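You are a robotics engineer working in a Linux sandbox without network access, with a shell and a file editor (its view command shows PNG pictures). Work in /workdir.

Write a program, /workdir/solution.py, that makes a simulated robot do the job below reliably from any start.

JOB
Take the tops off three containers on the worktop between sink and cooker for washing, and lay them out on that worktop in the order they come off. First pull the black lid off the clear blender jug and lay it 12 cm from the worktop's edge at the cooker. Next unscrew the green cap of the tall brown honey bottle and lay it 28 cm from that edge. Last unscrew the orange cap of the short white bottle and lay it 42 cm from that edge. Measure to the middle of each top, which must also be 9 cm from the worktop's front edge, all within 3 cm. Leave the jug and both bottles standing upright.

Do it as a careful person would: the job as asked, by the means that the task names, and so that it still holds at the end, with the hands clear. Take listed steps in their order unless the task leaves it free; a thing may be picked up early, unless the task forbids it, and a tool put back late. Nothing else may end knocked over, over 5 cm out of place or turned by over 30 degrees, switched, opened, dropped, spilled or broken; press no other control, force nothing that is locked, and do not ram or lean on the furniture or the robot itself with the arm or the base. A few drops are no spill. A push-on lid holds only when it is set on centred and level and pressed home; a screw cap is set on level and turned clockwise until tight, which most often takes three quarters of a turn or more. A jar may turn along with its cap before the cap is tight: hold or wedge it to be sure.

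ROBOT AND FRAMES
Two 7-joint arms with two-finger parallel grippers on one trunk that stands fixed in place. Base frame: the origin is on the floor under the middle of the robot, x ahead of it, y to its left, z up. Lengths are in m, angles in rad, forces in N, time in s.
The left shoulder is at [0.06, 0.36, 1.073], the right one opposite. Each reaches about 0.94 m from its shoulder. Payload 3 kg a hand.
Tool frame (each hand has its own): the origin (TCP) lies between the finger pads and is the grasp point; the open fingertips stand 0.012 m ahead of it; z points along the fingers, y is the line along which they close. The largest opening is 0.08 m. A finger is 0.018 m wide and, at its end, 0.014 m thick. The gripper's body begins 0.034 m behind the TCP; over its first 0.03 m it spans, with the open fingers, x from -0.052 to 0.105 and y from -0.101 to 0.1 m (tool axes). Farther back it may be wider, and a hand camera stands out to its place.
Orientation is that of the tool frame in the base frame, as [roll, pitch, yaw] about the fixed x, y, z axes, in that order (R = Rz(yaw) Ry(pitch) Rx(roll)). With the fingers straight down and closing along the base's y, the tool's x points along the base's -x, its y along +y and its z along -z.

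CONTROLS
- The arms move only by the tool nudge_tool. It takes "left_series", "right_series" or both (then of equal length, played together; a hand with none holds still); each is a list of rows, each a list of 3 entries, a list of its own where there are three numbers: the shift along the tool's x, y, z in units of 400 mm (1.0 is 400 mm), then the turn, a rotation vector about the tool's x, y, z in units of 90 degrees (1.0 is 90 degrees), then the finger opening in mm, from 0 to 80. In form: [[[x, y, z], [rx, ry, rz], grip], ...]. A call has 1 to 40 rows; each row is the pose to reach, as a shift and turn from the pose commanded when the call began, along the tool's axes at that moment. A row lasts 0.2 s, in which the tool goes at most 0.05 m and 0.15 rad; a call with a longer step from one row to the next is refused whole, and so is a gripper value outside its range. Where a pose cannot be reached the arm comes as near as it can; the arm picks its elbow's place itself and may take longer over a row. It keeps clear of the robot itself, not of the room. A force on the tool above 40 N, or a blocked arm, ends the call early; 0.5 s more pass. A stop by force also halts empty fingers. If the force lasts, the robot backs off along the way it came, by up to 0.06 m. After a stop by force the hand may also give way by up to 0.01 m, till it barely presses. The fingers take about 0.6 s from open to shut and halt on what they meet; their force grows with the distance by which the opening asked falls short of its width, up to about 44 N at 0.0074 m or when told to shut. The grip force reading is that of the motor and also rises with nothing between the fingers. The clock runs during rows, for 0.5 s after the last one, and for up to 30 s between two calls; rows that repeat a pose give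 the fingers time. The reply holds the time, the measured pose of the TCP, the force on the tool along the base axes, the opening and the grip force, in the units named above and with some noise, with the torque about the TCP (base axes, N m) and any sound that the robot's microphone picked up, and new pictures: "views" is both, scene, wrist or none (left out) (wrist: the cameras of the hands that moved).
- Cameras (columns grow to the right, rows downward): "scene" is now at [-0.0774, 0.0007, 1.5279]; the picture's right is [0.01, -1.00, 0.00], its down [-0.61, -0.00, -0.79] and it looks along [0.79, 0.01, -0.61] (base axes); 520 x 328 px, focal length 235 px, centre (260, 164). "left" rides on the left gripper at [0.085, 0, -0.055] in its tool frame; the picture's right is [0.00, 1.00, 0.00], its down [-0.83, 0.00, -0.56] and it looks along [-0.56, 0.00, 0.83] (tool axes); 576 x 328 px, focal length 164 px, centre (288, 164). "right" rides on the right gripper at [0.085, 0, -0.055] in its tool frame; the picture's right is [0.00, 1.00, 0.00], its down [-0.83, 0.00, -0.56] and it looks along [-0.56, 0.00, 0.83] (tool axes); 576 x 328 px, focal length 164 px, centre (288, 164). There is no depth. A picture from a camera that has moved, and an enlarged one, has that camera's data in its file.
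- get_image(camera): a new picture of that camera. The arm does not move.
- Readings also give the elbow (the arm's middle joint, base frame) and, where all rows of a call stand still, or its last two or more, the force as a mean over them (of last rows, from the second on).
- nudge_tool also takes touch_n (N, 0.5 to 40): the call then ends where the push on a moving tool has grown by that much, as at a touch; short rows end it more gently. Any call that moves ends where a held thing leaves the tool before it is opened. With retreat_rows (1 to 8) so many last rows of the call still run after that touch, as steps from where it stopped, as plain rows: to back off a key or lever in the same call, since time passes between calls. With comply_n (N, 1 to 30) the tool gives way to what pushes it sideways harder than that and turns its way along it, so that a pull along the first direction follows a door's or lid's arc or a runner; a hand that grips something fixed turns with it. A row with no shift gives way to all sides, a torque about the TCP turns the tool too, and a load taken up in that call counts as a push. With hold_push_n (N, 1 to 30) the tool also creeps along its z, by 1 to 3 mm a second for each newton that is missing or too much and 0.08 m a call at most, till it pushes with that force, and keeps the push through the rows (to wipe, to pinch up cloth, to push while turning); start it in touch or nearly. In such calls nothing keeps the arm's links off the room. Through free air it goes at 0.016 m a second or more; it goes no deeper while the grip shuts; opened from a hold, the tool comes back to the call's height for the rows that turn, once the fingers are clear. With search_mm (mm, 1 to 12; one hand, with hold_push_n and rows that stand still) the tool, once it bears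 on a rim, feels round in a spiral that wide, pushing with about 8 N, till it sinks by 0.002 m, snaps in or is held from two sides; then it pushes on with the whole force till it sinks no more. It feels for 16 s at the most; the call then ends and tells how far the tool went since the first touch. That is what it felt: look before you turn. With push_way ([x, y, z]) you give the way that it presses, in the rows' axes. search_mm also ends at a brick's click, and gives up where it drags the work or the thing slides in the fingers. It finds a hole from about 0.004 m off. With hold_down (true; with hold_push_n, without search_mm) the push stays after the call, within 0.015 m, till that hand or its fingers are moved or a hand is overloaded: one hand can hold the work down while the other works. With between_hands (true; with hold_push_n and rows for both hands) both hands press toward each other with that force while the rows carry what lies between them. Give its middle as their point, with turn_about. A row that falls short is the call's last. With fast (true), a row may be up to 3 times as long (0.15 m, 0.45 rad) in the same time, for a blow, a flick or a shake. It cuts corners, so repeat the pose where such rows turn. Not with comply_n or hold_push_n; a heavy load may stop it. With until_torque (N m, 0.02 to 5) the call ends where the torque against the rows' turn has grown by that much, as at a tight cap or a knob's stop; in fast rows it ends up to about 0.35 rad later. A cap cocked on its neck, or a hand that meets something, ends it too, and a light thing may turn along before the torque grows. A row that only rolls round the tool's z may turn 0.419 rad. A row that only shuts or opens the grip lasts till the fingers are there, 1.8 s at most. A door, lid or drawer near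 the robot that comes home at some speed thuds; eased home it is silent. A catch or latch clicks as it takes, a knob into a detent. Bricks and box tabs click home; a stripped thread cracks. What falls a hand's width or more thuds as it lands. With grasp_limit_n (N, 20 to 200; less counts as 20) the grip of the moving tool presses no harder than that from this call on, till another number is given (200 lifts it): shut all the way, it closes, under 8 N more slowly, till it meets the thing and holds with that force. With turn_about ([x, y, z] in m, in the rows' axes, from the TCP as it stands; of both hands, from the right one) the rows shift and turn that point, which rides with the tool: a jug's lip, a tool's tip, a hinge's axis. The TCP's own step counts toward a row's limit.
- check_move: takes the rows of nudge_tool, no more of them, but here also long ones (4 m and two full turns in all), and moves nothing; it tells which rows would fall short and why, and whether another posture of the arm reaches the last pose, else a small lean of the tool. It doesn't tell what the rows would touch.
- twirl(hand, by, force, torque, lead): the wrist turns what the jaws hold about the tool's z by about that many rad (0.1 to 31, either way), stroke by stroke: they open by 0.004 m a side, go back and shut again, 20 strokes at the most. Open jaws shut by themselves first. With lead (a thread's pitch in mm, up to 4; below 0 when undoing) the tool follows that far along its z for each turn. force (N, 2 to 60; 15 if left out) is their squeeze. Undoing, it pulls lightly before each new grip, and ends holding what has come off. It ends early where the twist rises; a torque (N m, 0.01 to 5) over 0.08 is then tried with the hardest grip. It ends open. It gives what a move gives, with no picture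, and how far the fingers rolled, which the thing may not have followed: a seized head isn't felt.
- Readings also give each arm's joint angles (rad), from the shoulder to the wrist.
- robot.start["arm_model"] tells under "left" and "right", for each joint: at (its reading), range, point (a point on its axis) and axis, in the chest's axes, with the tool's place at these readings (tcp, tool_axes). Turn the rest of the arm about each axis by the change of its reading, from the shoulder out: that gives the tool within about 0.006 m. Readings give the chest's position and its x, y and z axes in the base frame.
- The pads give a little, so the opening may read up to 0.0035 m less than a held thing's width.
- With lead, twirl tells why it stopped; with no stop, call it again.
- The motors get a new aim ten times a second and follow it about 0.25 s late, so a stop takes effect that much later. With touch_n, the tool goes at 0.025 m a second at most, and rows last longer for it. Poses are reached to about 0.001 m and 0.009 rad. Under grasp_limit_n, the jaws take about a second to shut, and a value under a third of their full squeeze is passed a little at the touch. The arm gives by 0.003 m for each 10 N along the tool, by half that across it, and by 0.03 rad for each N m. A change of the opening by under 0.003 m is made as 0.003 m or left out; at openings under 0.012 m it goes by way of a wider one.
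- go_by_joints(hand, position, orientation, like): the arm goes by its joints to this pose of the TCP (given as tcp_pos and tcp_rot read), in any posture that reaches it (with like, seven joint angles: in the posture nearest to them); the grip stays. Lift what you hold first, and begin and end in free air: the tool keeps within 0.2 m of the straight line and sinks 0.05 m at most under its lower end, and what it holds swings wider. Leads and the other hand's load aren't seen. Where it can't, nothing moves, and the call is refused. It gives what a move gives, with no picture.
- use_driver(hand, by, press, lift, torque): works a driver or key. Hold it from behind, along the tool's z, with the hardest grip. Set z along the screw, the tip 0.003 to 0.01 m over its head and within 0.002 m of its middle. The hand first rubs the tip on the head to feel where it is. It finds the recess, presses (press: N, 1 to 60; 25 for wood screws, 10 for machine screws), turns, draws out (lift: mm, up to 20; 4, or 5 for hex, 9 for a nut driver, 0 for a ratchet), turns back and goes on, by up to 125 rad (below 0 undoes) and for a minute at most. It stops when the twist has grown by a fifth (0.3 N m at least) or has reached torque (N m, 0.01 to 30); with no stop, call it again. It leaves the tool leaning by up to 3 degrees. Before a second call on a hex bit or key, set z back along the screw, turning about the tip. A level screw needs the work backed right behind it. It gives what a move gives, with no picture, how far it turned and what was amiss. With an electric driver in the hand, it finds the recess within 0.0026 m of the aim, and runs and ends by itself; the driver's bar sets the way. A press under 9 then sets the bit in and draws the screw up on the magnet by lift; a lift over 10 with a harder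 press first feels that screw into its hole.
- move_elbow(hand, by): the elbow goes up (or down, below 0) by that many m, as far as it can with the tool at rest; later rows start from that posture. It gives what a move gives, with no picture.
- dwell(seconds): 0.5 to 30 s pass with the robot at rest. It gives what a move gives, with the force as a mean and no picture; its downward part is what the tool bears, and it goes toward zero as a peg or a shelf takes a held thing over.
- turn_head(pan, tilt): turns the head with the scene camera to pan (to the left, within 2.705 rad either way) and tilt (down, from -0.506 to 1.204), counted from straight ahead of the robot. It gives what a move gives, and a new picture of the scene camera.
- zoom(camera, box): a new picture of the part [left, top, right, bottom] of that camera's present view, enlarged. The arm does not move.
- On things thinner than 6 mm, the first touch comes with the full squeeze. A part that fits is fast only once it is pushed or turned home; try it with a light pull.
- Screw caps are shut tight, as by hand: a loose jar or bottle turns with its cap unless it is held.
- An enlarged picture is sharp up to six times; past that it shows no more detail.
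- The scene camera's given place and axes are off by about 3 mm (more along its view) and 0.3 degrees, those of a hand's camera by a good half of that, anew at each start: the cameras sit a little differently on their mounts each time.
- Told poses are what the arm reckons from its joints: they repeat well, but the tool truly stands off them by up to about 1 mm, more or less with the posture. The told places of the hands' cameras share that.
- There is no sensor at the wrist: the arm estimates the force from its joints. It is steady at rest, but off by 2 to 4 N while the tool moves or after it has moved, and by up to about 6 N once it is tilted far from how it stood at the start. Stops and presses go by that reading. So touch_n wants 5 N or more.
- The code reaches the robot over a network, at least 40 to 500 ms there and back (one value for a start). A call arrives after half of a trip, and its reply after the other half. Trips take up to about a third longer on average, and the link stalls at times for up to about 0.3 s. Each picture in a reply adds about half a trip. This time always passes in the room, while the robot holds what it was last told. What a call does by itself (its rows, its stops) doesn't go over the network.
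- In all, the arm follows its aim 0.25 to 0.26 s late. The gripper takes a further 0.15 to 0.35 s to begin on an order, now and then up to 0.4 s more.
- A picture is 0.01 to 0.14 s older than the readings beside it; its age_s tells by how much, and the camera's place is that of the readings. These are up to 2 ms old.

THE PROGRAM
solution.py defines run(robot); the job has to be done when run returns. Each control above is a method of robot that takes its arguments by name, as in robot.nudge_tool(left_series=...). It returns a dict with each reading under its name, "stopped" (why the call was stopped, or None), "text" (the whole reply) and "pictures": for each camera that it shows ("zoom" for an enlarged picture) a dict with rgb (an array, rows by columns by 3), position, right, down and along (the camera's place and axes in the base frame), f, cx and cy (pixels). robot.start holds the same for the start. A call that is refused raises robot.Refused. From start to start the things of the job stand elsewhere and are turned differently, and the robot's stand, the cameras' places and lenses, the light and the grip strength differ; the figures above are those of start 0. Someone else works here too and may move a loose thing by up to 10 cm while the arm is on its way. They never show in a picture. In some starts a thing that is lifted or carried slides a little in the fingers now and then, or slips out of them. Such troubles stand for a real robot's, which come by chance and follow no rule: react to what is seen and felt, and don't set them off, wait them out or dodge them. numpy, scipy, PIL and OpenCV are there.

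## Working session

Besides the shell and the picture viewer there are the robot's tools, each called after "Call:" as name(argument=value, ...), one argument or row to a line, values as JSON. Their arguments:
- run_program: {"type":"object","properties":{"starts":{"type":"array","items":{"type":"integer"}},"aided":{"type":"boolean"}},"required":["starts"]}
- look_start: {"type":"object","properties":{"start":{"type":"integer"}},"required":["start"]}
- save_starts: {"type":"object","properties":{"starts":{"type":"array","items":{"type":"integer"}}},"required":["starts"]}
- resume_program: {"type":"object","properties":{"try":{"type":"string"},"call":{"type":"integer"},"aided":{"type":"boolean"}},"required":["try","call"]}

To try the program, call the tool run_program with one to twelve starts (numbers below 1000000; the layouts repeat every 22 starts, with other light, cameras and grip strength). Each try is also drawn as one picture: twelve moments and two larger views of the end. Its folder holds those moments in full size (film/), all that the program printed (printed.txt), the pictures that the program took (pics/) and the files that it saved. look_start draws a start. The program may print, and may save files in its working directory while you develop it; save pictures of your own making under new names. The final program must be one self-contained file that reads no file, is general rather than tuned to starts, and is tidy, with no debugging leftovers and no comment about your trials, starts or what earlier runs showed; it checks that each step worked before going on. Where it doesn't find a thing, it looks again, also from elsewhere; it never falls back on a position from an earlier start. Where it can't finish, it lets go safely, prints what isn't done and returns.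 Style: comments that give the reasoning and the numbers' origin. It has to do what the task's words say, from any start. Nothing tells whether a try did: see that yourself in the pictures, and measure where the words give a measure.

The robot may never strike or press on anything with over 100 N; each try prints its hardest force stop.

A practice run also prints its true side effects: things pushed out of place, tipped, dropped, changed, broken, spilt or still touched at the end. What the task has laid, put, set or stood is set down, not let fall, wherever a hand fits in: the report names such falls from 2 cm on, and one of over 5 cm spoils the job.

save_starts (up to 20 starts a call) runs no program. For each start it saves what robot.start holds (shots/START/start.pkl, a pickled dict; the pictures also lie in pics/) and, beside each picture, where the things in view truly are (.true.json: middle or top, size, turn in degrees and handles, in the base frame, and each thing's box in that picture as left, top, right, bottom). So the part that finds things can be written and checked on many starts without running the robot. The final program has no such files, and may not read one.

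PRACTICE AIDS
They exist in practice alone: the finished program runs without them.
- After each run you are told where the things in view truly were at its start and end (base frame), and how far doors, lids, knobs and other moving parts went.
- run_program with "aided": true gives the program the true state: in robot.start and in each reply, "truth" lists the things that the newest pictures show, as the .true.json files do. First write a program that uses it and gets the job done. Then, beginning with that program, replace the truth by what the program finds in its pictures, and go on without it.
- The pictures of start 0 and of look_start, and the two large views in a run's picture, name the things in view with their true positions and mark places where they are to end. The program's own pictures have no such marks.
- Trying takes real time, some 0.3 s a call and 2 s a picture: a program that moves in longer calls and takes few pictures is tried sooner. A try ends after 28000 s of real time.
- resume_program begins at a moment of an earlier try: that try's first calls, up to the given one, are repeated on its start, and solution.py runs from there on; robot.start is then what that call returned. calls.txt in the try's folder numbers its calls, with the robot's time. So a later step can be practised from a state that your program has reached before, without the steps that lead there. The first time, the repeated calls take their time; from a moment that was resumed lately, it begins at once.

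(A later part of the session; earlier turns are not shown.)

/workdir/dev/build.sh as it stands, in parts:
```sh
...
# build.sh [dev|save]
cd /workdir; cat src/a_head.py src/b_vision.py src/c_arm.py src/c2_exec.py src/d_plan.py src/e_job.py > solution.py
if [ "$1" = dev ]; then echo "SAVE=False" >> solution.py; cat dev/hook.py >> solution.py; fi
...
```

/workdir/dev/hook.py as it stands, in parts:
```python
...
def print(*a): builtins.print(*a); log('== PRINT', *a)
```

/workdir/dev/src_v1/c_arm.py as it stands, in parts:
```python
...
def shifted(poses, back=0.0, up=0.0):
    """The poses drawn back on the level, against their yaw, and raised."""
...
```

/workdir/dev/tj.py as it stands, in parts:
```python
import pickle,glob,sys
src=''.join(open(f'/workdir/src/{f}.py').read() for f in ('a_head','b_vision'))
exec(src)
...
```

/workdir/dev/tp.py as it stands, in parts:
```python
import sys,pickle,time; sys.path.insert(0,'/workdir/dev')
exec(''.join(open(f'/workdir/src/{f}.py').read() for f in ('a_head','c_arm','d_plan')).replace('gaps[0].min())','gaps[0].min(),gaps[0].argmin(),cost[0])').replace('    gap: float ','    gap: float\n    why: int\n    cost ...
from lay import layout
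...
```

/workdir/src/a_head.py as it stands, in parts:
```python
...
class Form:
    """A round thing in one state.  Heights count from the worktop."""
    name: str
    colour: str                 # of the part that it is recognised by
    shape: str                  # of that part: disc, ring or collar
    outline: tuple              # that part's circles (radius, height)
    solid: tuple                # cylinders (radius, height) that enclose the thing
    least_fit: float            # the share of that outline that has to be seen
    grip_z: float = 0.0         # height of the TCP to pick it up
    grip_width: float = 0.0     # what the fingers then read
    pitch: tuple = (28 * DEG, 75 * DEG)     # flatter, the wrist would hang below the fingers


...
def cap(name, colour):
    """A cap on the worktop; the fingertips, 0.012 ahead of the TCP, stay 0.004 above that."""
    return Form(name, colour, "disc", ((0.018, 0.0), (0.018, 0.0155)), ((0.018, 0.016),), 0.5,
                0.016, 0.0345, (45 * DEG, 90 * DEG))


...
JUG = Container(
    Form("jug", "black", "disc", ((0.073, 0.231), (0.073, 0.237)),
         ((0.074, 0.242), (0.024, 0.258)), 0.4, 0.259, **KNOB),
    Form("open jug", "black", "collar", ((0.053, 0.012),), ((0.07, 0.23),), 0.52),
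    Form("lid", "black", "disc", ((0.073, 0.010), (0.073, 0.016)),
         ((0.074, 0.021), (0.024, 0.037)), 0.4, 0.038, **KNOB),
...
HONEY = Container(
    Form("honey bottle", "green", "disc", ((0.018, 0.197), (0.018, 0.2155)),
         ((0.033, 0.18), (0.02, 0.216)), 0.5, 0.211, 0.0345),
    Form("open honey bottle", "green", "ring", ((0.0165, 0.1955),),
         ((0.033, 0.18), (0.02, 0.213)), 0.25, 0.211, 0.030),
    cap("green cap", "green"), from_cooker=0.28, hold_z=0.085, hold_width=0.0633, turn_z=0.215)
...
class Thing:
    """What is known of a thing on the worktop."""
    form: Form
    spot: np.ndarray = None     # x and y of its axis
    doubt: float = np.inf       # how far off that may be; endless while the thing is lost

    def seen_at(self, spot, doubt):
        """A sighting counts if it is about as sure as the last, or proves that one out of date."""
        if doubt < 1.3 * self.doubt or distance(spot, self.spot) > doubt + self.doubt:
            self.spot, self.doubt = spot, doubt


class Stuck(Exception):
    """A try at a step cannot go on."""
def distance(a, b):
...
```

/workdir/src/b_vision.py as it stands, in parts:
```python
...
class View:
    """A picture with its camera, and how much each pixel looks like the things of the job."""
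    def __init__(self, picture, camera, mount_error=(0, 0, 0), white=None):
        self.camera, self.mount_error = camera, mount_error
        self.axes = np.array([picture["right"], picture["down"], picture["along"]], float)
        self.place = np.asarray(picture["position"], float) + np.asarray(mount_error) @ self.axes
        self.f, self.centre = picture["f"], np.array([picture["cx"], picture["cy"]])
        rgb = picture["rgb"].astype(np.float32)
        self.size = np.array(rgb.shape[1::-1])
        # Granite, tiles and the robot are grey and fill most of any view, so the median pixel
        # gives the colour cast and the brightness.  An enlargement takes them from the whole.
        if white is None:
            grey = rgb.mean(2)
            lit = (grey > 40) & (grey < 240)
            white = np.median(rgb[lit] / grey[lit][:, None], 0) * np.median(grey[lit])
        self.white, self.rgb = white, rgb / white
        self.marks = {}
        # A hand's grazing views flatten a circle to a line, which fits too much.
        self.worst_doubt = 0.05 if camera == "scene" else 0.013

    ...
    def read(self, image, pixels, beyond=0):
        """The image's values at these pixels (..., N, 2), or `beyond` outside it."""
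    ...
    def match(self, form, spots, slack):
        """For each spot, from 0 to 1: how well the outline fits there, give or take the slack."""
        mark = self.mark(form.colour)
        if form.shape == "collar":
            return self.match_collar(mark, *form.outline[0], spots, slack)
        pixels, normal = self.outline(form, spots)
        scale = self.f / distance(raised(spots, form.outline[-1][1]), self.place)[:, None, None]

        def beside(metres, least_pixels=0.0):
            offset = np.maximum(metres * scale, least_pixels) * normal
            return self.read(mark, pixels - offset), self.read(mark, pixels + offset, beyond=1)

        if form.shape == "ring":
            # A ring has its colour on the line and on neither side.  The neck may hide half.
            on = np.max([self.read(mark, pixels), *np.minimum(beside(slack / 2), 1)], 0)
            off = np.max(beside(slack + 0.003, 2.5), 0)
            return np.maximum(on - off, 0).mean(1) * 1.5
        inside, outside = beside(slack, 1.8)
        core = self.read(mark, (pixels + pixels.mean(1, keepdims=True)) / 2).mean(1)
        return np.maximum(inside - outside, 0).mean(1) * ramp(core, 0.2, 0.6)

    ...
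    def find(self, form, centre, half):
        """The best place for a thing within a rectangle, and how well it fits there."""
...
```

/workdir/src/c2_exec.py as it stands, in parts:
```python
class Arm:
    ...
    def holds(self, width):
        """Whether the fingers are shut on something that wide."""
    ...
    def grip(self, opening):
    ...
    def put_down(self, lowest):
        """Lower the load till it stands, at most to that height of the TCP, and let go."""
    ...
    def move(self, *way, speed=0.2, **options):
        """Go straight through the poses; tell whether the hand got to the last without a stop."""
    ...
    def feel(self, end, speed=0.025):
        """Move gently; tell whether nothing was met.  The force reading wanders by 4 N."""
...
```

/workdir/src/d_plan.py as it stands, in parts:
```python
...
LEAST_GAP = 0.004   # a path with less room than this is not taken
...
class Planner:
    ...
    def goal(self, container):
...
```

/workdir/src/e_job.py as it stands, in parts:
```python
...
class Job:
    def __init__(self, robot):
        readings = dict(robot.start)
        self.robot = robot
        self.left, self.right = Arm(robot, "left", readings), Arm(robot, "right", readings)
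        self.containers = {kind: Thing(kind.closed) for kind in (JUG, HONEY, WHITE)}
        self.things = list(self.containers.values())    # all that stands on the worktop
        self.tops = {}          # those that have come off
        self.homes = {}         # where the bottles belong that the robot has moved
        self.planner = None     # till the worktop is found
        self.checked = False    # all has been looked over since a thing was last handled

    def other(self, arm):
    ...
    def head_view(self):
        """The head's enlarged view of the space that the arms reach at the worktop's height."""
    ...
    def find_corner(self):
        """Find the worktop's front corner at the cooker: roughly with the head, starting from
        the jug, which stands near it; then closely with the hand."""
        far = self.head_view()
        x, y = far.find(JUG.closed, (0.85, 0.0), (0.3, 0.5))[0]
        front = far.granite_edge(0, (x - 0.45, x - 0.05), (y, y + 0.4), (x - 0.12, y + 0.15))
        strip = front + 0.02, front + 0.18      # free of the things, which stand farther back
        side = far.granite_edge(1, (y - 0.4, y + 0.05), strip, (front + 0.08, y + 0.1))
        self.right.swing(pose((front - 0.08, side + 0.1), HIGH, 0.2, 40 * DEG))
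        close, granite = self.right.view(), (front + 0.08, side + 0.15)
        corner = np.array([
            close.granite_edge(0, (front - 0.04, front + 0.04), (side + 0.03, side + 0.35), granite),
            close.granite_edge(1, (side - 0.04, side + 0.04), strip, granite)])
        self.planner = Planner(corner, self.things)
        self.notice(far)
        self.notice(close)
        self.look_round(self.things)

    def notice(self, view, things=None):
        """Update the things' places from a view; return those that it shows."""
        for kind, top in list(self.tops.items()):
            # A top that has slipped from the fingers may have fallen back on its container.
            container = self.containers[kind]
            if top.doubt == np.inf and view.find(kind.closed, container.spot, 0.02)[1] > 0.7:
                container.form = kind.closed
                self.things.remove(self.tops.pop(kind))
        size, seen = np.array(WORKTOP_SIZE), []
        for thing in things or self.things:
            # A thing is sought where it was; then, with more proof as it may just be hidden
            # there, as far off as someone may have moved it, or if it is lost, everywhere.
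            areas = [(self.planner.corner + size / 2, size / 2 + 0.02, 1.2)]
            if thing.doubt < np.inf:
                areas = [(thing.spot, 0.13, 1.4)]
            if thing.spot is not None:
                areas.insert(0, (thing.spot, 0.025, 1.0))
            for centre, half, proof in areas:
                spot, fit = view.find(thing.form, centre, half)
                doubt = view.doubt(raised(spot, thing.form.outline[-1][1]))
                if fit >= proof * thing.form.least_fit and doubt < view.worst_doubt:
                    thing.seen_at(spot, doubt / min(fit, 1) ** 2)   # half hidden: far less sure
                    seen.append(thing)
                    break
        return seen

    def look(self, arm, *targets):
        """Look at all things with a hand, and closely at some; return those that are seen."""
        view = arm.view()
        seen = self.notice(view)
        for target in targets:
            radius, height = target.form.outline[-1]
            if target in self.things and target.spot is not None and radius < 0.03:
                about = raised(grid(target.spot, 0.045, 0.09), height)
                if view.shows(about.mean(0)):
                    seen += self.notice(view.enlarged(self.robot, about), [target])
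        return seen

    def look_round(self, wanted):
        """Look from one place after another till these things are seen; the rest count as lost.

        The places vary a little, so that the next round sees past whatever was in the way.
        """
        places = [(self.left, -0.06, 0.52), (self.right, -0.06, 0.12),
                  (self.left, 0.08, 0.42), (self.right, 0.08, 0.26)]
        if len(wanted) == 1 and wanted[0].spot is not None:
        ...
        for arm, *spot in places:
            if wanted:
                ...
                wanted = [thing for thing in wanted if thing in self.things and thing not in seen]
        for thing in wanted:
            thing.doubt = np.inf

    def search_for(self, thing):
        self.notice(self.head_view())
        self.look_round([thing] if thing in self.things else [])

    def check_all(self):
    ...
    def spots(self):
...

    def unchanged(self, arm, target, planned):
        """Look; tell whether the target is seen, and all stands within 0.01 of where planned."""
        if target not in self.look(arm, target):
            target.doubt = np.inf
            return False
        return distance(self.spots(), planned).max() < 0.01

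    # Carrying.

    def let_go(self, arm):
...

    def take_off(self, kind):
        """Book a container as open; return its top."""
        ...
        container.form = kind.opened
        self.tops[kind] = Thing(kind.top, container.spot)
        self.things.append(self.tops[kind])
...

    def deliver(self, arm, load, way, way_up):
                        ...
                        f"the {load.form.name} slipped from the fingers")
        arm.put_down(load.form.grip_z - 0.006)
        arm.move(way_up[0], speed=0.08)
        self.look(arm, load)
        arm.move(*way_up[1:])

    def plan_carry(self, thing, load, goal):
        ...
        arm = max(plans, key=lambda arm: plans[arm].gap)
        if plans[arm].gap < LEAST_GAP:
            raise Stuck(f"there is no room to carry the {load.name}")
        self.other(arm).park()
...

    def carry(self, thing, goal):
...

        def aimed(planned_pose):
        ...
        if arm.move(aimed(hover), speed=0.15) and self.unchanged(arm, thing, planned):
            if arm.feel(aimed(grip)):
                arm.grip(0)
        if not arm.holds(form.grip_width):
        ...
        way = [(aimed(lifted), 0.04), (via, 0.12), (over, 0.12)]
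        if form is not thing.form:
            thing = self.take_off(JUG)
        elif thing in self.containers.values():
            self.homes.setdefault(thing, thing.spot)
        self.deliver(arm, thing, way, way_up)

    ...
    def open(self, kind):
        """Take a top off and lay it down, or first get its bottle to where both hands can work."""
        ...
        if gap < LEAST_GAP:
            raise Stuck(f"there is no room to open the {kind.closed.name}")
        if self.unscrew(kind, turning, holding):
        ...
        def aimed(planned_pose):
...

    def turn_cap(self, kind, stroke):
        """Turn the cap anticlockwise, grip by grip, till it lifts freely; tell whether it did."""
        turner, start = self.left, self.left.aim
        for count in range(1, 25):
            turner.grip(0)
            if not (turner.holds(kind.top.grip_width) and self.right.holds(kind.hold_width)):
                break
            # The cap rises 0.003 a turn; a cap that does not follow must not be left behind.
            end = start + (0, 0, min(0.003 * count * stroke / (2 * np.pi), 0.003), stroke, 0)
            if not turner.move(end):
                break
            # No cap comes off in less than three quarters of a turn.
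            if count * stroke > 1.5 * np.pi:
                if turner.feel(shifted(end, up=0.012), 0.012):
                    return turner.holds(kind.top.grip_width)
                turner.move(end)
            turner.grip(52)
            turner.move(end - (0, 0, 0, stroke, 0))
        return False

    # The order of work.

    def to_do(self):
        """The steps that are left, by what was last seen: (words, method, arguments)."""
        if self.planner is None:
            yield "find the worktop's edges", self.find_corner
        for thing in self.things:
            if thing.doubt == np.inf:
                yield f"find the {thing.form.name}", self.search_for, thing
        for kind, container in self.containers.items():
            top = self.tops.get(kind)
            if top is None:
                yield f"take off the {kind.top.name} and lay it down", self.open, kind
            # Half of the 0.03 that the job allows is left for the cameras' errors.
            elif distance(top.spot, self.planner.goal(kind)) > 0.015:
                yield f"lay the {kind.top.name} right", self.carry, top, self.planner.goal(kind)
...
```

View /workdir/dev/v.png

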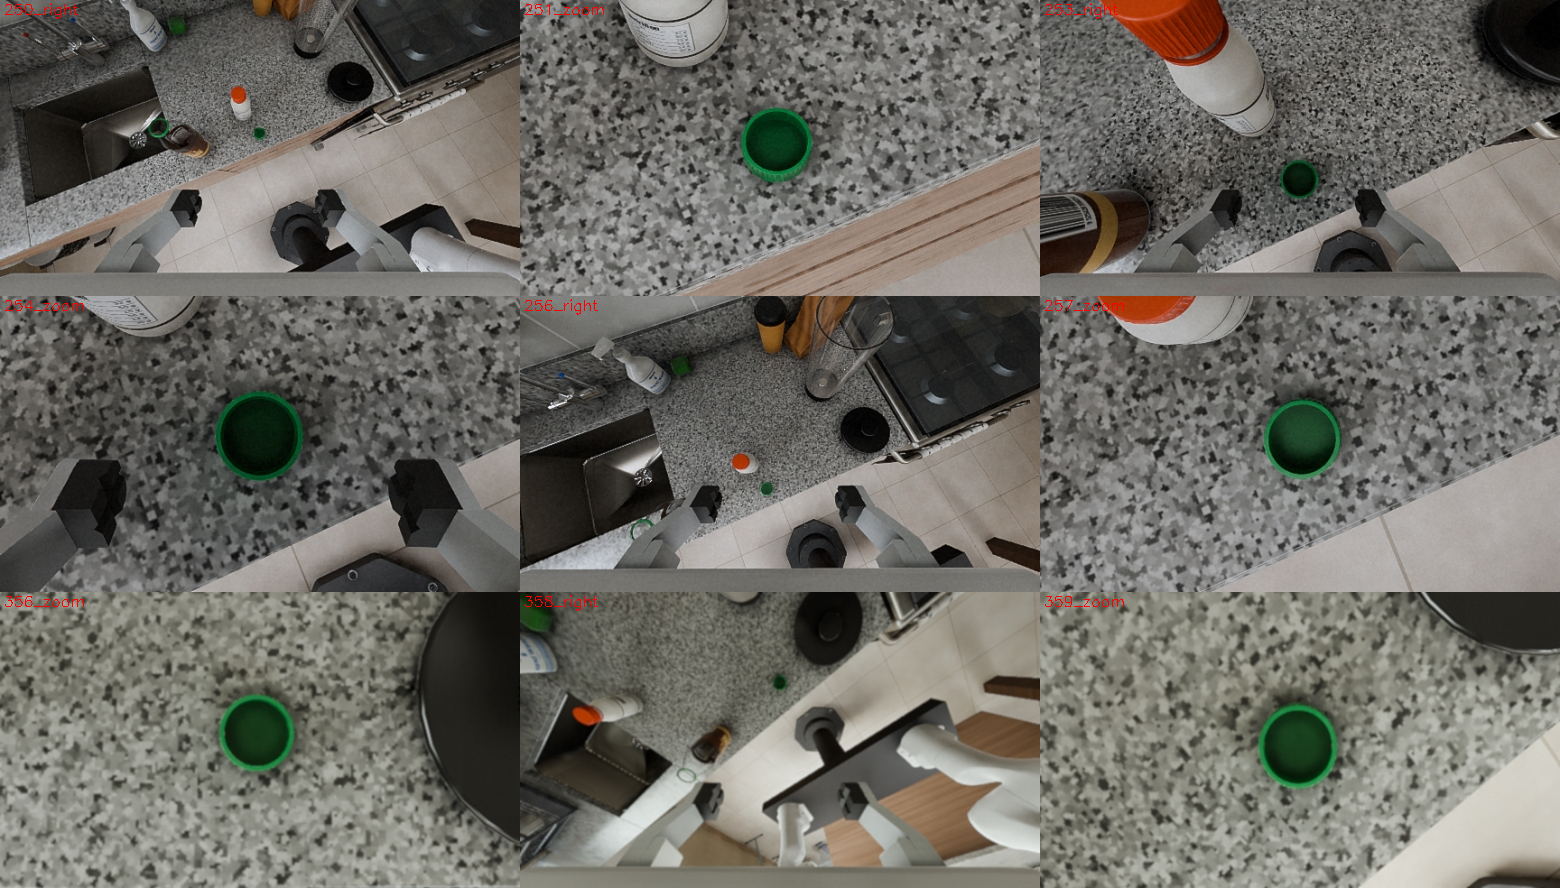

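```bash
cd /workdir && python - <<'E'
def sub(f, a, b):
    s=open(f).read(); assert s.count(a)==1, (f,a,s.count(a)); open(f,'w').write(s.replace(a,b))
f='src/a_head.py'
sub(f,'disc, ring or collar','disc, cap, ring or collar')
sub(f,'''    return Form(name, colour, "disc", ((0.018, 0.0)''','''    return Form(name, colour, "cap", ((0.018, 0.0)''')
sub(f,'''endless while the thing is lost
''','''endless while the thing is lost
    set_down: bool = True       # false from its lifting on, and so after a fall
''')
f='src/b_vision.py'
sub(f,'''        core = self.read(mark''','''        if form.shape == "cap":     # upside down, it is just a bright rim round a dark hollow
            return np.maximum(np.maximum(inside, beside(0.001)[0]) - outside, 0).mean(1)
        core = self.read(mark''')
f='src/e_job.py'
sub(f,'''        for kind, top in list(self.tops.items()):
            # A top that has slipped from the fingers may have fallen back on its container.
            container = self.containers[kind]
            if top.doubt == np.inf and view.find(kind.closed, container.spot, 0.02)[1] > 0.7:
                container.form = kind.closed
                self.things.remove(self.tops.pop(kind))
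        size, seen''','''        size, seen''')
sub(f,'''    def look(self, arm, *targets):
        """Look at all things with a hand, and closely at some; return those that are seen."""
        view = arm.view()
''','''    def notice_fallen_back(self, view):
        """A top that slipped from the fingers may lie on its container again, perhaps askew."""
        for kind, top in list(self.tops.items()):
            container = self.containers[kind]
            if not top.set_down and top.form is kind.top:
                spot, fit = view.find(kind.closed, container.spot, kind.closed.solid[0][0])
                if fit > 0.7 and kind is JUG:       # one hand can lift it off again
                    top.form, top.spot = kind.closed, spot
                elif fit > 0.7:                     # it may have caught in the thread
                    container.form = kind.closed
                    self.things.remove(self.tops.pop(kind))

    def look(self, arm, *targets):
        """Look at all things with a hand, and closely at some; return those that are seen."""
        view = arm.view()
        self.notice_fallen_back(view)
''')
sub(f,'''till these things are seen; the rest count as lost.''','''till these things are seen; return those that aren't.''')
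sub(f,'''        for thing in wanted:
            thing.doubt = np.inf

    def search_for(self, thing):
        self.notice(self.head_view())
        self.look_round([thing] if thing in self.things else [])
''','''        return wanted

    def search_for(self, thing):
        """The head's view covers the whole worktop, but what it finds a hand has to confirm."""
        self.notice(self.head_view())
        if self.look_round([thing]):
            thing.doubt = np.inf
''')
sub(f,'''        self.look_round(self.things)
        self.checked = True''','''        for thing in self.look_round(self.things):
            thing.doubt = np.inf
        self.checked = True''')
sub(f,'''        if target not in self.look(arm, target):
            target.doubt = np.inf
            return False
''','''        form = target.form
        if target not in self.look(arm, target) or target.form is not form:
            target.doubt = np.inf
            return False
''')
sub(f,'''        return distance(self.spots(), planned).max() < 0.01''','''        return len(planned) == len(self.things) and distance(self.spots(), planned).max() < 0.01''')
sub(f,'''        self.checked = False
        width''','''        self.checked = load.set_down = False
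        width''')
sub(f,'''        arm.put_down(load.form.grip_z - 0.006)
''','''        arm.put_down(load.form.grip_z - 0.006)
        load.set_down = True
''')
sub(f,'''        if plans[arm].gap < LEAST_GAP:
            raise Stuck(f"there is no room to carry the {load.name}")''','''        if plans[arm].gap < LEAST_GAP:
            self.no_room(f"carry the {load.name}")''')
sub(f,'''            raise Stuck(f"there is no room to open the {kind.closed.name}")''','''            self.no_room(f"open the {kind.closed.name}")''')
sub(f,'''    # Carrying.
''','''    def no_room(self, purpose):
        """End a try, after a fresh look: whatever seems in the way may stand elsewhere by now."""
        self.look_round(self.things)
        raise Stuck(f"there is no room to {purpose}")

    # Carrying.
''')
sub(f,'''            if arm.feel(aimed(grip)):
                arm.grip(0)''','''            # A lid that lies askew on the jug's rim is met 0.009 early.
            if arm.feel(aimed(grip)) or (arm.aim[2] < grip[2] + 0.012
                                         and arm.move(shifted(arm.aim, up=0.002))):
                arm.grip(0)''')
sub(f,'''        if form is not thing.form:
            thing = self.take_off(JUG)
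        elif thing in self.containers.values():
            self.homes.setdefault(thing, thing.spot)
        self.deliver''','''        if thing is self.containers[JUG]:
            thing = self.take_off(JUG)
        elif thing in self.containers.values():
            self.homes.setdefault(thing, thing.spot)
        thing.form = form
        self.deliver''')
sub(f,"Thing(kind.top, container.spot)","Thing(kind.top, container.spot, set_down=False)")
s=open(f).read(); a=s.index('    def turn_cap'); b=s.index('    # The order of work')
s=s[:a]+'''    def turn_cap(self, kind, stroke):
        """Turn the cap anticlockwise, grip by grip, till it lifts freely; tell whether it did."""
        turner, start = self.left, self.left.aim

        def lifts_off():
            """Pull lightly.  No cap is free before three quarters of a turn."""
            here = turner.aim
            if self.turned[kind] < 1.5 * np.pi:
                return False
            if turner.feel(shifted(here, up=0.012), 0.012):
                return True
            turner.move(here)
            return False

        for count in range(1, 25):
            turner.grip(0)
            if not (turner.holds(kind.top.grip_width) and self.right.holds(kind.hold_width)):
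                break
            if count == 1 and lifts_off():      # it has fallen back on after coming off
                return turner.holds(kind.top.grip_width)
            # The cap rises 0.003 a turn; the hand follows for one turn, which is about its thread.
            end = start + (0, 0, 0.003 * min(count * stroke / (2 * np.pi), 1), stroke, 0)
            if not turner.move(end):
                break
            self.turned[kind] += stroke
            if lifts_off():
                return turner.holds(kind.top.grip_width)
            turner.grip(52)
            turner.move(end - (0, 0, 0, stroke, 0))
        return False

'''+s[b:]
s=s.replace('''        self.planner = None     # till''','''        self.turned = Counter() # how far each cap has been unscrewed
        self.planner = None     # till''')
s=s.replace("elif distance(top.spot, self.planner.goal(kind)) > 0.015:","elif not top.set_down or distance(top.spot, self.planner.goal(kind)) > 0.015:")
open(f,'w').write(s)
E
cat > dev/tu.py <<'E'
import json,glob,sys
exec(''.join(open(f'/workdir/src/{f}.py').read() for f in ('a_head','b_vision')))
from PIL import Image
for d,c,n in (('019_start203',(0.670,0.074),14),('019_start202',(0.644,-0.066),14)):
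    o=[]
    for p in sorted(glob.glob(f'/workdir/runs/{d}/pics/*.png'))[-n:]:
        j=json.load(open(p[:-4]+'.json'))
        if 'position' not in j: print(j.keys()); break
        j['rgb']=np.array(Image.open(p).convert('RGB')); z='zoom' in p
        V=View(j,'right',white=W if z else None); W=V.white
        s,f=V.find(HONEY.top,np.array(c),0.025); s2,f2=V.find(HONEY.top,np.array(c)+(0.15,0.1),(0.23,0.37)); o.append(f"{'Z' if z else ''}{f:.2f}/{distance(s,c)*1000:.0f}/{distance(s2,c)*1000:.0f}")
    print(o)
E
python dev/tu.py
```

```text
['0.93/2/2', 'Z1.00/2/2', '0.98/1/1', 'Z1.00/2/2', '1.00/1/1', 'Z1.00/1/1', '0.94/3/3', 'Z1.00/2/2', '0.97/2/2', 'Z1.00/2/2', '1.00/1/0', 'Z1.00/0/0', '0.98/3/3', 'Z1.00/2/2']
['0.80/1/1', 'Z1.00/1/1', '0.99/0/0', 'Z1.00/0/0', '0.74/2/2', 'Z1.00/1/1', '0.69/2/2', 'Z1.00/2/2', '0.80/8/8', 'Z0.96/12/12', '0.65/2/2', 'Z1.00/0/0', '0.60/1/1', 'Z1.00/1/1']
```

```bash
cd /workdir && ls && cat dev/build.sh && wc -l src/*.py && cat src/a_head.py
```

```text
__pycache__
dev
pics
runs
shots
solution.py
src
start0
#!/bin/bash
# build.sh [dev|save]
cd /workdir; cat src/a_head.py src/b_vision.py src/c_arm.py src/c2_exec.py src/d_plan.py src/e_job.py > solution.py
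if [ "$1" = dev ]; then echo "SAVE=False" >> solution.py; cat dev/hook.py >> solution.py; fi
if [ "$1" = save ]; then echo "SAVE=True" >> solution.py; cat dev/hook.py >> solution.py; fi
python -m py_compile solution.py && wc -l solution.py
  110 src/a_head.py
  192 src/b_vision.py
  113 src/c2_exec.py
  117 src/c_arm.py
  216 src/d_plan.py
  360 src/e_job.py
 1108 total
"""Take the tops off the blender jug and two bottles and lay them out on the worktop.

The lid is lifted off by its knob.  A screw cap needs two hands: the right one holds the bottle
from the side while the left one turns the cap from above.  Both can only do so near the
worktop's front, so a bottle is carried there by its cap and afterwards put back, by its neck,
where and as it stood.  Every path is first played through on a model of the arms and the
worktop, every grip is aimed with the hand's camera, and every step is checked.

Lengths are in m, angles in rad and forces in N, in the robot's base frame.  A pose is
(x, y, z, yaw, pitch): the fingers point along yaw, by pitch below the level, camera uppermost.
Sizes and colours of things were measured in the robot's camera pictures and with its fingers.
"""
import warnings
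from collections import Counter
from dataclasses import dataclass
from functools import reduce

import cv2
import numpy as np
from scipy.spatial.transform import Rotation

DEG = np.pi / 180
TRIES = 10                      # for each step; a mere change of plan counts as one
RANDOM = np.random.default_rng(0)

WORKTOP_Z = 0.90
SLAB = 0.02                     # thickness of the granite
WORKTOP_SIZE = (0.43, 0.70)     # its free part: up to the clutter at the wall, and to the sink
FROM_FRONT = 0.09               # where the job wants the tops


@dataclass(frozen=True)
class Form:
    """A round thing in one state.  Heights count from the worktop."""
    name: str
    colour: str                 # of the part that it is recognised by
    shape: str                  # of that part: disc, cap, ring or collar
    outline: tuple              # that part's circles (radius, height)
    solid: tuple                # cylinders (radius, height) that enclose the thing
    least_fit: float            # the share of that outline that has to be seen
    grip_z: float = 0.0         # height of the TCP to pick it up
    grip_width: float = 0.0     # what the fingers then read
    pitch: tuple = (28 * DEG, 75 * DEG)     # flatter, the wrist would hang below the fingers


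@dataclass(frozen=True)
class Container:
    closed: Form
    opened: Form
    top: Form
    from_cooker: float          # where the job wants its top
    hold_z: float = 0.0         # height of the hand that holds a bottle
    hold_width: float = 0.0
    turn_z: float = 0.0         # height of the hand that turns its cap


def cap(name, colour):
    """A cap on the worktop; the fingertips, 0.012 ahead of the TCP, stay 0.004 above that."""
    return Form(name, colour, "cap", ((0.018, 0.0), (0.018, 0.0155)), ((0.018, 0.016),), 0.5,
                0.016, 0.0345, (45 * DEG, 90 * DEG))


# The lid's knob is 0.016 tall; flatter than 38 degrees the hand would lie on the lid.
KNOB = dict(grip_width=0.0465, pitch=(38 * DEG, 70 * DEG))
JUG = Container(
    Form("jug", "black", "disc", ((0.073, 0.231), (0.073, 0.237)),
         ((0.074, 0.242), (0.024, 0.258)), 0.4, 0.259, **KNOB),
    Form("open jug", "black", "collar", ((0.053, 0.012),), ((0.07, 0.23),), 0.52),
    Form("lid", "black", "disc", ((0.073, 0.010), (0.073, 0.016)),
         ((0.074, 0.021), (0.024, 0.037)), 0.4, 0.038, **KNOB),
    from_cooker=0.12)
# An open bottle is recognised by the coloured ring that its cap leaves on the neck.
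HONEY = Container(
    Form("honey bottle", "green", "disc", ((0.018, 0.197), (0.018, 0.2155)),
         ((0.033, 0.18), (0.02, 0.216)), 0.5, 0.211, 0.0345),
    Form("open honey bottle", "green", "ring", ((0.0165, 0.1955),),
         ((0.033, 0.18), (0.02, 0.213)), 0.25, 0.211, 0.030),
    cap("green cap", "green"), from_cooker=0.28, hold_z=0.085, hold_width=0.0633, turn_z=0.215)
# The white bottle is just tall enough for two hands: the holding one passes 0.005 above the
# worktop, and its camera only just under the turning one.
WHITE = Container(
    Form("white bottle", "orange", "disc", ((0.018, 0.099), (0.018, 0.1185)),
         ((0.026, 0.09), (0.019, 0.119)), 0.5, 0.115, 0.0345),
    Form("open white bottle", "orange", "ring", ((0.0165, 0.0985),),
         ((0.026, 0.09), (0.019, 0.116)), 0.25, 0.114, 0.030),
    cap("orange cap", "orange"), from_cooker=0.42, hold_z=0.057, hold_width=0.0503, turn_z=0.118)


@dataclass(eq=False)
class Thing:
    """What is known of a thing on the worktop."""
    form: Form
    spot: np.ndarray = None     # x and y of its axis
    doubt: float = np.inf       # how far off that may be; endless while the thing is lost
    set_down: bool = True       # false from its lifting on, and so after a fall

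    def seen_at(self, spot, doubt):
        """A sighting counts if it is about as sure as the last, or proves that one out of date."""
        if doubt < 1.3 * self.doubt or distance(spot, self.spot) > doubt + self.doubt:
            self.spot, self.doubt = spot, doubt


class Stuck(Exception):
    """A try at a step cannot go on."""


def distance(a, b):
    return np.linalg.norm(np.subtract(a, b), axis=-1)
```

```bash
cd /workdir && cat src/e_job.py
```

```text
# ----------------------------------------------------------------------------------- the job

class Job:
    def __init__(self, robot):
        readings = dict(robot.start)
        self.robot = robot
        self.left, self.right = Arm(robot, "left", readings), Arm(robot, "right", readings)
        self.containers = {kind: Thing(kind.closed) for kind in (JUG, HONEY, WHITE)}
        self.things = list(self.containers.values())    # all that stands on the worktop
        self.tops = {}          # those that have come off
        self.homes = {}         # where the bottles belong that the robot has moved
        self.turned = Counter() # how far each cap has been unscrewed
        self.planner = None     # till the worktop is found
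        self.checked = False    # all has been looked over since a thing was last handled

    def other(self, arm):
        return self.right if arm is self.left else self.left

    # Looking.

    def head_view(self):
        """The head's enlarged view of the space that the arms reach at the worktop's height."""
        self.left.park()
        self.right.park()
        reply = self.left.call("turn_head", pan=0.0, tilt=RANDOM.uniform(0.5, 0.65))
        space = np.array([(0.7, -0.45, 0.9), (0.7, 0.45, 0.9), (0.48, 0, 0.88), (0.95, 0, 1.17)])
        return View(reply["pictures"]["scene"], "scene").enlarged(self.robot, space)

    def find_corner(self):
        """Find the worktop's front corner at the cooker: roughly with the head, starting from
        the jug, which stands near it; then closely with the hand."""
        far = self.head_view()
        x, y = far.find(JUG.closed, (0.85, 0.0), (0.3, 0.5))[0]
        front = far.granite_edge(0, (x - 0.45, x - 0.05), (y, y + 0.4), (x - 0.12, y + 0.15))
        strip = front + 0.02, front + 0.18      # free of the things, which stand farther back
        side = far.granite_edge(1, (y - 0.4, y + 0.05), strip, (front + 0.08, y + 0.1))
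        self.right.swing(pose((front - 0.08, side + 0.1), HIGH, 0.2, 40 * DEG))
        close, granite = self.right.view(), (front + 0.08, side + 0.15)
        corner = np.array([
            close.granite_edge(0, (front - 0.04, front + 0.04), (side + 0.03, side + 0.35), granite),
            close.granite_edge(1, (side - 0.04, side + 0.04), strip, granite)])
        self.planner = Planner(corner, self.things)
        self.notice(far)
        self.notice(close)
        self.look_round(self.things)

    def notice(self, view, things=None):
        """Update the things' places from a view; return those that it shows."""
        size, seen = np.array(WORKTOP_SIZE), []
        for thing in things or self.things:
            # A thing is sought where it was; then, with more proof as it may just be hidden
            # there, as far off as someone may have moved it, or if it is lost, everywhere.
            areas = [(self.planner.corner + size / 2, size / 2 + 0.02, 1.2)]
            if thing.doubt < np.inf:
                areas = [(thing.spot, 0.13, 1.4)]
            if thing.spot is not None:
                areas.insert(0, (thing.spot, 0.025, 1.0))
            for centre, half, proof in areas:
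                spot, fit = view.find(thing.form, centre, half)
                doubt = view.doubt(raised(spot, thing.form.outline[-1][1]))
                if fit >= proof * thing.form.least_fit and doubt < view.worst_doubt:
                    thing.seen_at(spot, doubt / min(fit, 1) ** 2)   # half hidden: far less sure
                    seen.append(thing)
                    break
        return seen

    def notice_fallen_back(self, view):
        """A top that slipped from the fingers may lie on its container again, perhaps askew."""
        for kind, top in list(self.tops.items()):
            container = self.containers[kind]
            if not top.set_down and top.form is kind.top:
                spot, fit = view.find(kind.closed, container.spot, kind.closed.solid[0][0])
                if fit > 0.7 and kind is JUG:       # one hand can lift it off again
                    top.form, top.spot = kind.closed, spot
                elif fit > 0.7:                     # it may have caught in the thread
                    container.form = kind.closed
                    self.things.remove(self.tops.pop(kind))

    def look(self, arm, *targets):
        """Look at all things with a hand, and closely at some; return those that are seen."""
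        view = arm.view()
        self.notice_fallen_back(view)
        seen = self.notice(view)
        for target in targets:
            radius, height = target.form.outline[-1]
            if target in self.things and target.spot is not None and radius < 0.03:
                about = raised(grid(target.spot, 0.045, 0.09), height)
                if view.shows(about.mean(0)):
                    seen += self.notice(view.enlarged(self.robot, about), [target])
        return seen

    def look_round(self, wanted):
        """Look from one place after another till these things are seen; return those that aren't.

        The places vary a little, so that the next round sees past whatever was in the way.
        """
        places = [(self.left, -0.06, 0.52), (self.right, -0.06, 0.12),
                  (self.left, 0.08, 0.42), (self.right, 0.08, 0.26)]
        if len(wanted) == 1 and wanted[0].spot is not None:
            places.sort(key=lambda place: distance(self.planner.corner + place[1:], wanted[0].spot))
        for arm, *spot in places:
            if wanted:
                self.other(arm).park()
                spot = self.planner.corner + spot + RANDOM.uniform(-0.04, 0.04, 2)
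                arm.swing(pose(spot, HIGH, 0.0, 42 * DEG))
                seen = self.look(arm, *wanted)
                wanted = [thing for thing in wanted if thing in self.things and thing not in seen]
        return wanted

    def search_for(self, thing):
        """The head's view covers the whole worktop, but what it finds a hand has to confirm."""
        self.notice(self.head_view())
        if self.look_round([thing]):
            thing.doubt = np.inf

    def check_all(self):
        """See each top on the worktop, and each container's rim or foot where it is if upright."""
        for thing in self.look_round(self.things):
            thing.doubt = np.inf
        self.checked = True

    def spots(self):
        return np.array([thing.spot for thing in self.things])

    def unchanged(self, arm, target, planned):
        """Look; tell whether the target is seen, and all stands within 0.01 of where planned."""
        form = target.form
        if target not in self.look(arm, target) or target.form is not form:
            target.doubt = np.inf
            return False
        return len(planned) == len(self.things) and distance(self.spots(), planned).max() < 0.01

    def no_room(self, purpose):
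        """End a try, after a fresh look: whatever seems in the way may stand elsewhere by now."""
        self.look_round(self.things)
        raise Stuck(f"there is no room to {purpose}")

    # Carrying.

    def let_go(self, arm):
        """Put down what the hand holds, where it is, and raise the hand clear of everything."""
        if arm.opening == 0 and arm.width() > 0.01:
            arm.put_down(HONEY.top.grip_z)
        arm.release()
        if self.planner and arm.aim[2] < WORKTOP_Z + HIGH - 0.01:
            arm.move(*self.planner.retreat(arm, self.other(arm)).way[1:], speed=0.12)

    def take_off(self, kind):
        """Book a container as open; return its top."""
        container = self.containers[kind]
        container.form = kind.opened
        self.tops[kind] = Thing(kind.top, container.spot, set_down=False)
        self.things.append(self.tops[kind])
        return self.tops[kind]

    def deliver(self, arm, load, way, way_up):
        """Take the load along the way, set it down at its end and see that it stands there."""
        self.checked = load.set_down = False
        width = load.form.grip_width
        arrived = all(arm.holds(width) and arm.move(end, speed=speed) for end, speed in way)
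        load.spot, load.doubt = arm.aim[:2], np.inf
        if not (arrived and arm.holds(width)):
            raise Stuck("it was stopped on the way" if arm.holds(width) else
                        f"the {load.form.name} slipped from the fingers")
        arm.put_down(load.form.grip_z - 0.006)
        load.set_down = True
        arm.move(way_up[0], speed=0.08)
        self.look(arm, load)
        arm.move(*way_up[1:])

    def plan_carry(self, thing, load, goal):
        """An arm and its plan: the nearer arm, unless that is cramped and the other less so."""
        plans = {}
        for arm in sorted((self.left, self.right),
                          key=lambda arm: distance([thing.spot, goal], arm.shoulder).max()):
            self.other(arm).park()
            plans[arm] = self.planner.carry(arm, self.other(arm), thing, load, goal)
            if plans[arm].gap > AMPLE_GAP:
                break
        arm = max(plans, key=lambda arm: plans[arm].gap)
        if plans[arm].gap < LEAST_GAP:
            self.no_room(f"carry the {load.name}")
        self.other(arm).park()
        return arm, plans[arm]

    def carry(self, thing, goal):
        """Carry a thing, or the lid off the jug, to the goal, unless the plan proves out of date."""
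        form = JUG.top if thing.form is JUG.closed else thing.form
        arm, plan = self.plan_carry(thing, form, goal)
        high, hover, grip, lifted, via, over, _, *way_up = plan.way
        planned = self.spots()

        def aimed(planned_pose):
            return np.r_[planned_pose[:2] + thing.spot - grip[:2], planned_pose[2:]]

        arm.swing(high, plan.posture)
        if not self.unchanged(arm, thing, planned):
            return
        if arm.move(aimed(hover), speed=0.15) and self.unchanged(arm, thing, planned):
            # A lid that lies askew on the jug's rim is met 0.009 early.
            if arm.feel(aimed(grip)) or (arm.aim[2] < grip[2] + 0.012
                                         and arm.move(shifted(arm.aim, up=0.002))):
                arm.grip(0)
        if not arm.holds(form.grip_width):
            self.let_go(arm)
            self.unchanged(arm, thing, planned)
            return
        way = [(aimed(lifted), 0.04), (via, 0.12), (over, 0.12)]
        if thing is self.containers[JUG]:
            thing = self.take_off(JUG)
        elif thing in self.containers.values():
            self.homes.setdefault(thing, thing.spot)
        thing.form = form
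        self.deliver(arm, thing, way, way_up)

    def put_back(self, bottle):
        """Return a bottle to where it stood.  The hand keeps its angles, so it isn't turned."""
        if distance(bottle.spot, self.homes[bottle]) > 0.02:
            self.carry(bottle, self.homes[bottle])
        else:
            del self.homes[bottle]

    # Opening.

    def open(self, kind):
        """Take a top off and lay it down, or first get its bottle to where both hands can work."""
        container, turner, holder = self.containers[kind], self.left, self.right
        if kind is JUG:
            return self.carry(container, self.planner.goal(JUG))
        holder.park()
        _, turning, holding = self.planner.opening(turner, holder, container, kind, True)
        gap = min(turning.gap, holding.gap)
        if gap < AMPLE_GAP:
            spot, *plans = self.planner.opening(turner, holder, container, kind, False)
            if min(plan.gap for plan in plans) > max(gap, 0) + LEAST_GAP:
                return self.carry(container, spot)
        if gap < LEAST_GAP:
            self.no_room(f"open the {kind.closed.name}")
        if self.unscrew(kind, turning, holding):
            plan = self.planner.lay(turner, holder, kind.top, self.planner.goal(kind))
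            top = self.take_off(kind)
            if plan.gap < 0:
                raise Stuck(f"there is no room to lay the {kind.top.name} down")
            self.deliver(turner, top, [(end, 0.15) for end in plan.way[1:3]], plan.way[4:])

    def unscrew(self, kind, turning, holding):
        """Hold the bottle and turn its cap off; tell whether it came off."""
        bottle, turner, holder = self.containers[kind], self.left, self.right
        high, hover, start, end = turning.way
        rest, abreast, near, hold = holding.way
        planned = self.spots()

        def aimed(planned_pose):
            return np.r_[planned_pose[:2] + bottle.spot - start[:2], planned_pose[2:]]

        turner.swing(high, turning.posture)
        if not self.unchanged(turner, bottle, planned):
            return False
        holder.swing(rest, holding.posture)
        came_off = False
        if (turner.move(aimed(hover), speed=0.15) and self.unchanged(turner, bottle, planned)
                and holder.move(abreast, aimed(near), speed=0.15)
                and self.unchanged(turner, bottle, planned) and holder.feel(aimed(hold))):
            holder.grip(0)
            # The grip has centred the bottle between its fingers, so look once more.
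            bottle.doubt *= 2
            if holder.holds(kind.hold_width) and self.unchanged(turner, bottle, planned):
                turner.grip(52)
                came_off = turner.feel(aimed(start)) and self.turn_cap(kind, end[3] - start[3])
        if came_off:
            turner.move(shifted(turner.aim, up=0.03), speed=0.05)
        else:
            self.let_go(turner)
        holder.release()
        if distance(holder.aim[:3], rest[:3]) > 0.01:
            holder.move(shifted(holder.aim, 0.07), speed=0.08)
            holder.move(abreast, rest)
        holder.aside = True
        return came_off

    def turn_cap(self, kind, stroke):
        """Turn the cap anticlockwise, grip by grip, till it lifts freely; tell whether it did."""
        turner, start = self.left, self.left.aim

        def lifts_off():
            """Pull lightly.  No cap is free before three quarters of a turn."""
            here = turner.aim
            if self.turned[kind] < 1.5 * np.pi:
                return False
            if turner.feel(shifted(here, up=0.012), 0.012):
                return True
            turner.move(here)
            return False

        for count in range(1, 25):
            turner.grip(0)
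            if not (turner.holds(kind.top.grip_width) and self.right.holds(kind.hold_width)):
                break
            if count == 1 and lifts_off():      # it has fallen back on after coming off
                return turner.holds(kind.top.grip_width)
            # The cap rises 0.003 a turn; the hand follows for one turn, which is about its thread.
            end = start + (0, 0, 0.003 * min(count * stroke / (2 * np.pi), 1), stroke, 0)
            if not turner.move(end):
                break
            self.turned[kind] += stroke
            if lifts_off():
                return turner.holds(kind.top.grip_width)
            turner.grip(52)
            turner.move(end - (0, 0, 0, stroke, 0))
        return False

    # The order of work.

    def to_do(self):
        """The steps that are left, by what was last seen: (words, method, arguments)."""
        if self.planner is None:
            yield "find the worktop's edges", self.find_corner
        for thing in self.things:
            if thing.doubt == np.inf:
                yield f"find the {thing.form.name}", self.search_for, thing
        for kind, container in self.containers.items():
            top = self.tops.get(kind)
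            if top is None:
                yield f"take off the {kind.top.name} and lay it down", self.open, kind
            # Half of the 0.03 that the job allows is left for the cameras' errors.
            elif not top.set_down or distance(top.spot, self.planner.goal(kind)) > 0.015:
                yield f"lay the {kind.top.name} right", self.carry, top, self.planner.goal(kind)
            if container in self.homes:
                yield f"put the {kind.closed.name} back", self.put_back, container
        if not self.checked:
            yield "look all over", self.check_all

    def work(self):
        """Do the first step that is left, again and again, till none is or one keeps failing."""
        tries = Counter()
        while steps := list(self.to_do()):
            words, step, *arguments = steps[0]
            tries[words] += 1
            if tries[words] > TRIES:
                break
            try:
                step(*arguments)
            except (Stuck, self.robot.Refused) as reason:
                print(f"A try to {words} failed: {reason}.")
                self.let_go(self.left)
                self.let_go(self.right)
        self.left.park()
        self.right.park()


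def run(robot):
    job = Job(robot)
    try:
        job.work()
    except (Stuck, robot.Refused) as reason:
        print(f"Stopped: {reason}.")
    left_over = [words for words, *_ in job.to_do()]
    print(f"Not done: {'; '.join(left_over)}." if left_over else "The three tops are laid out.")
```

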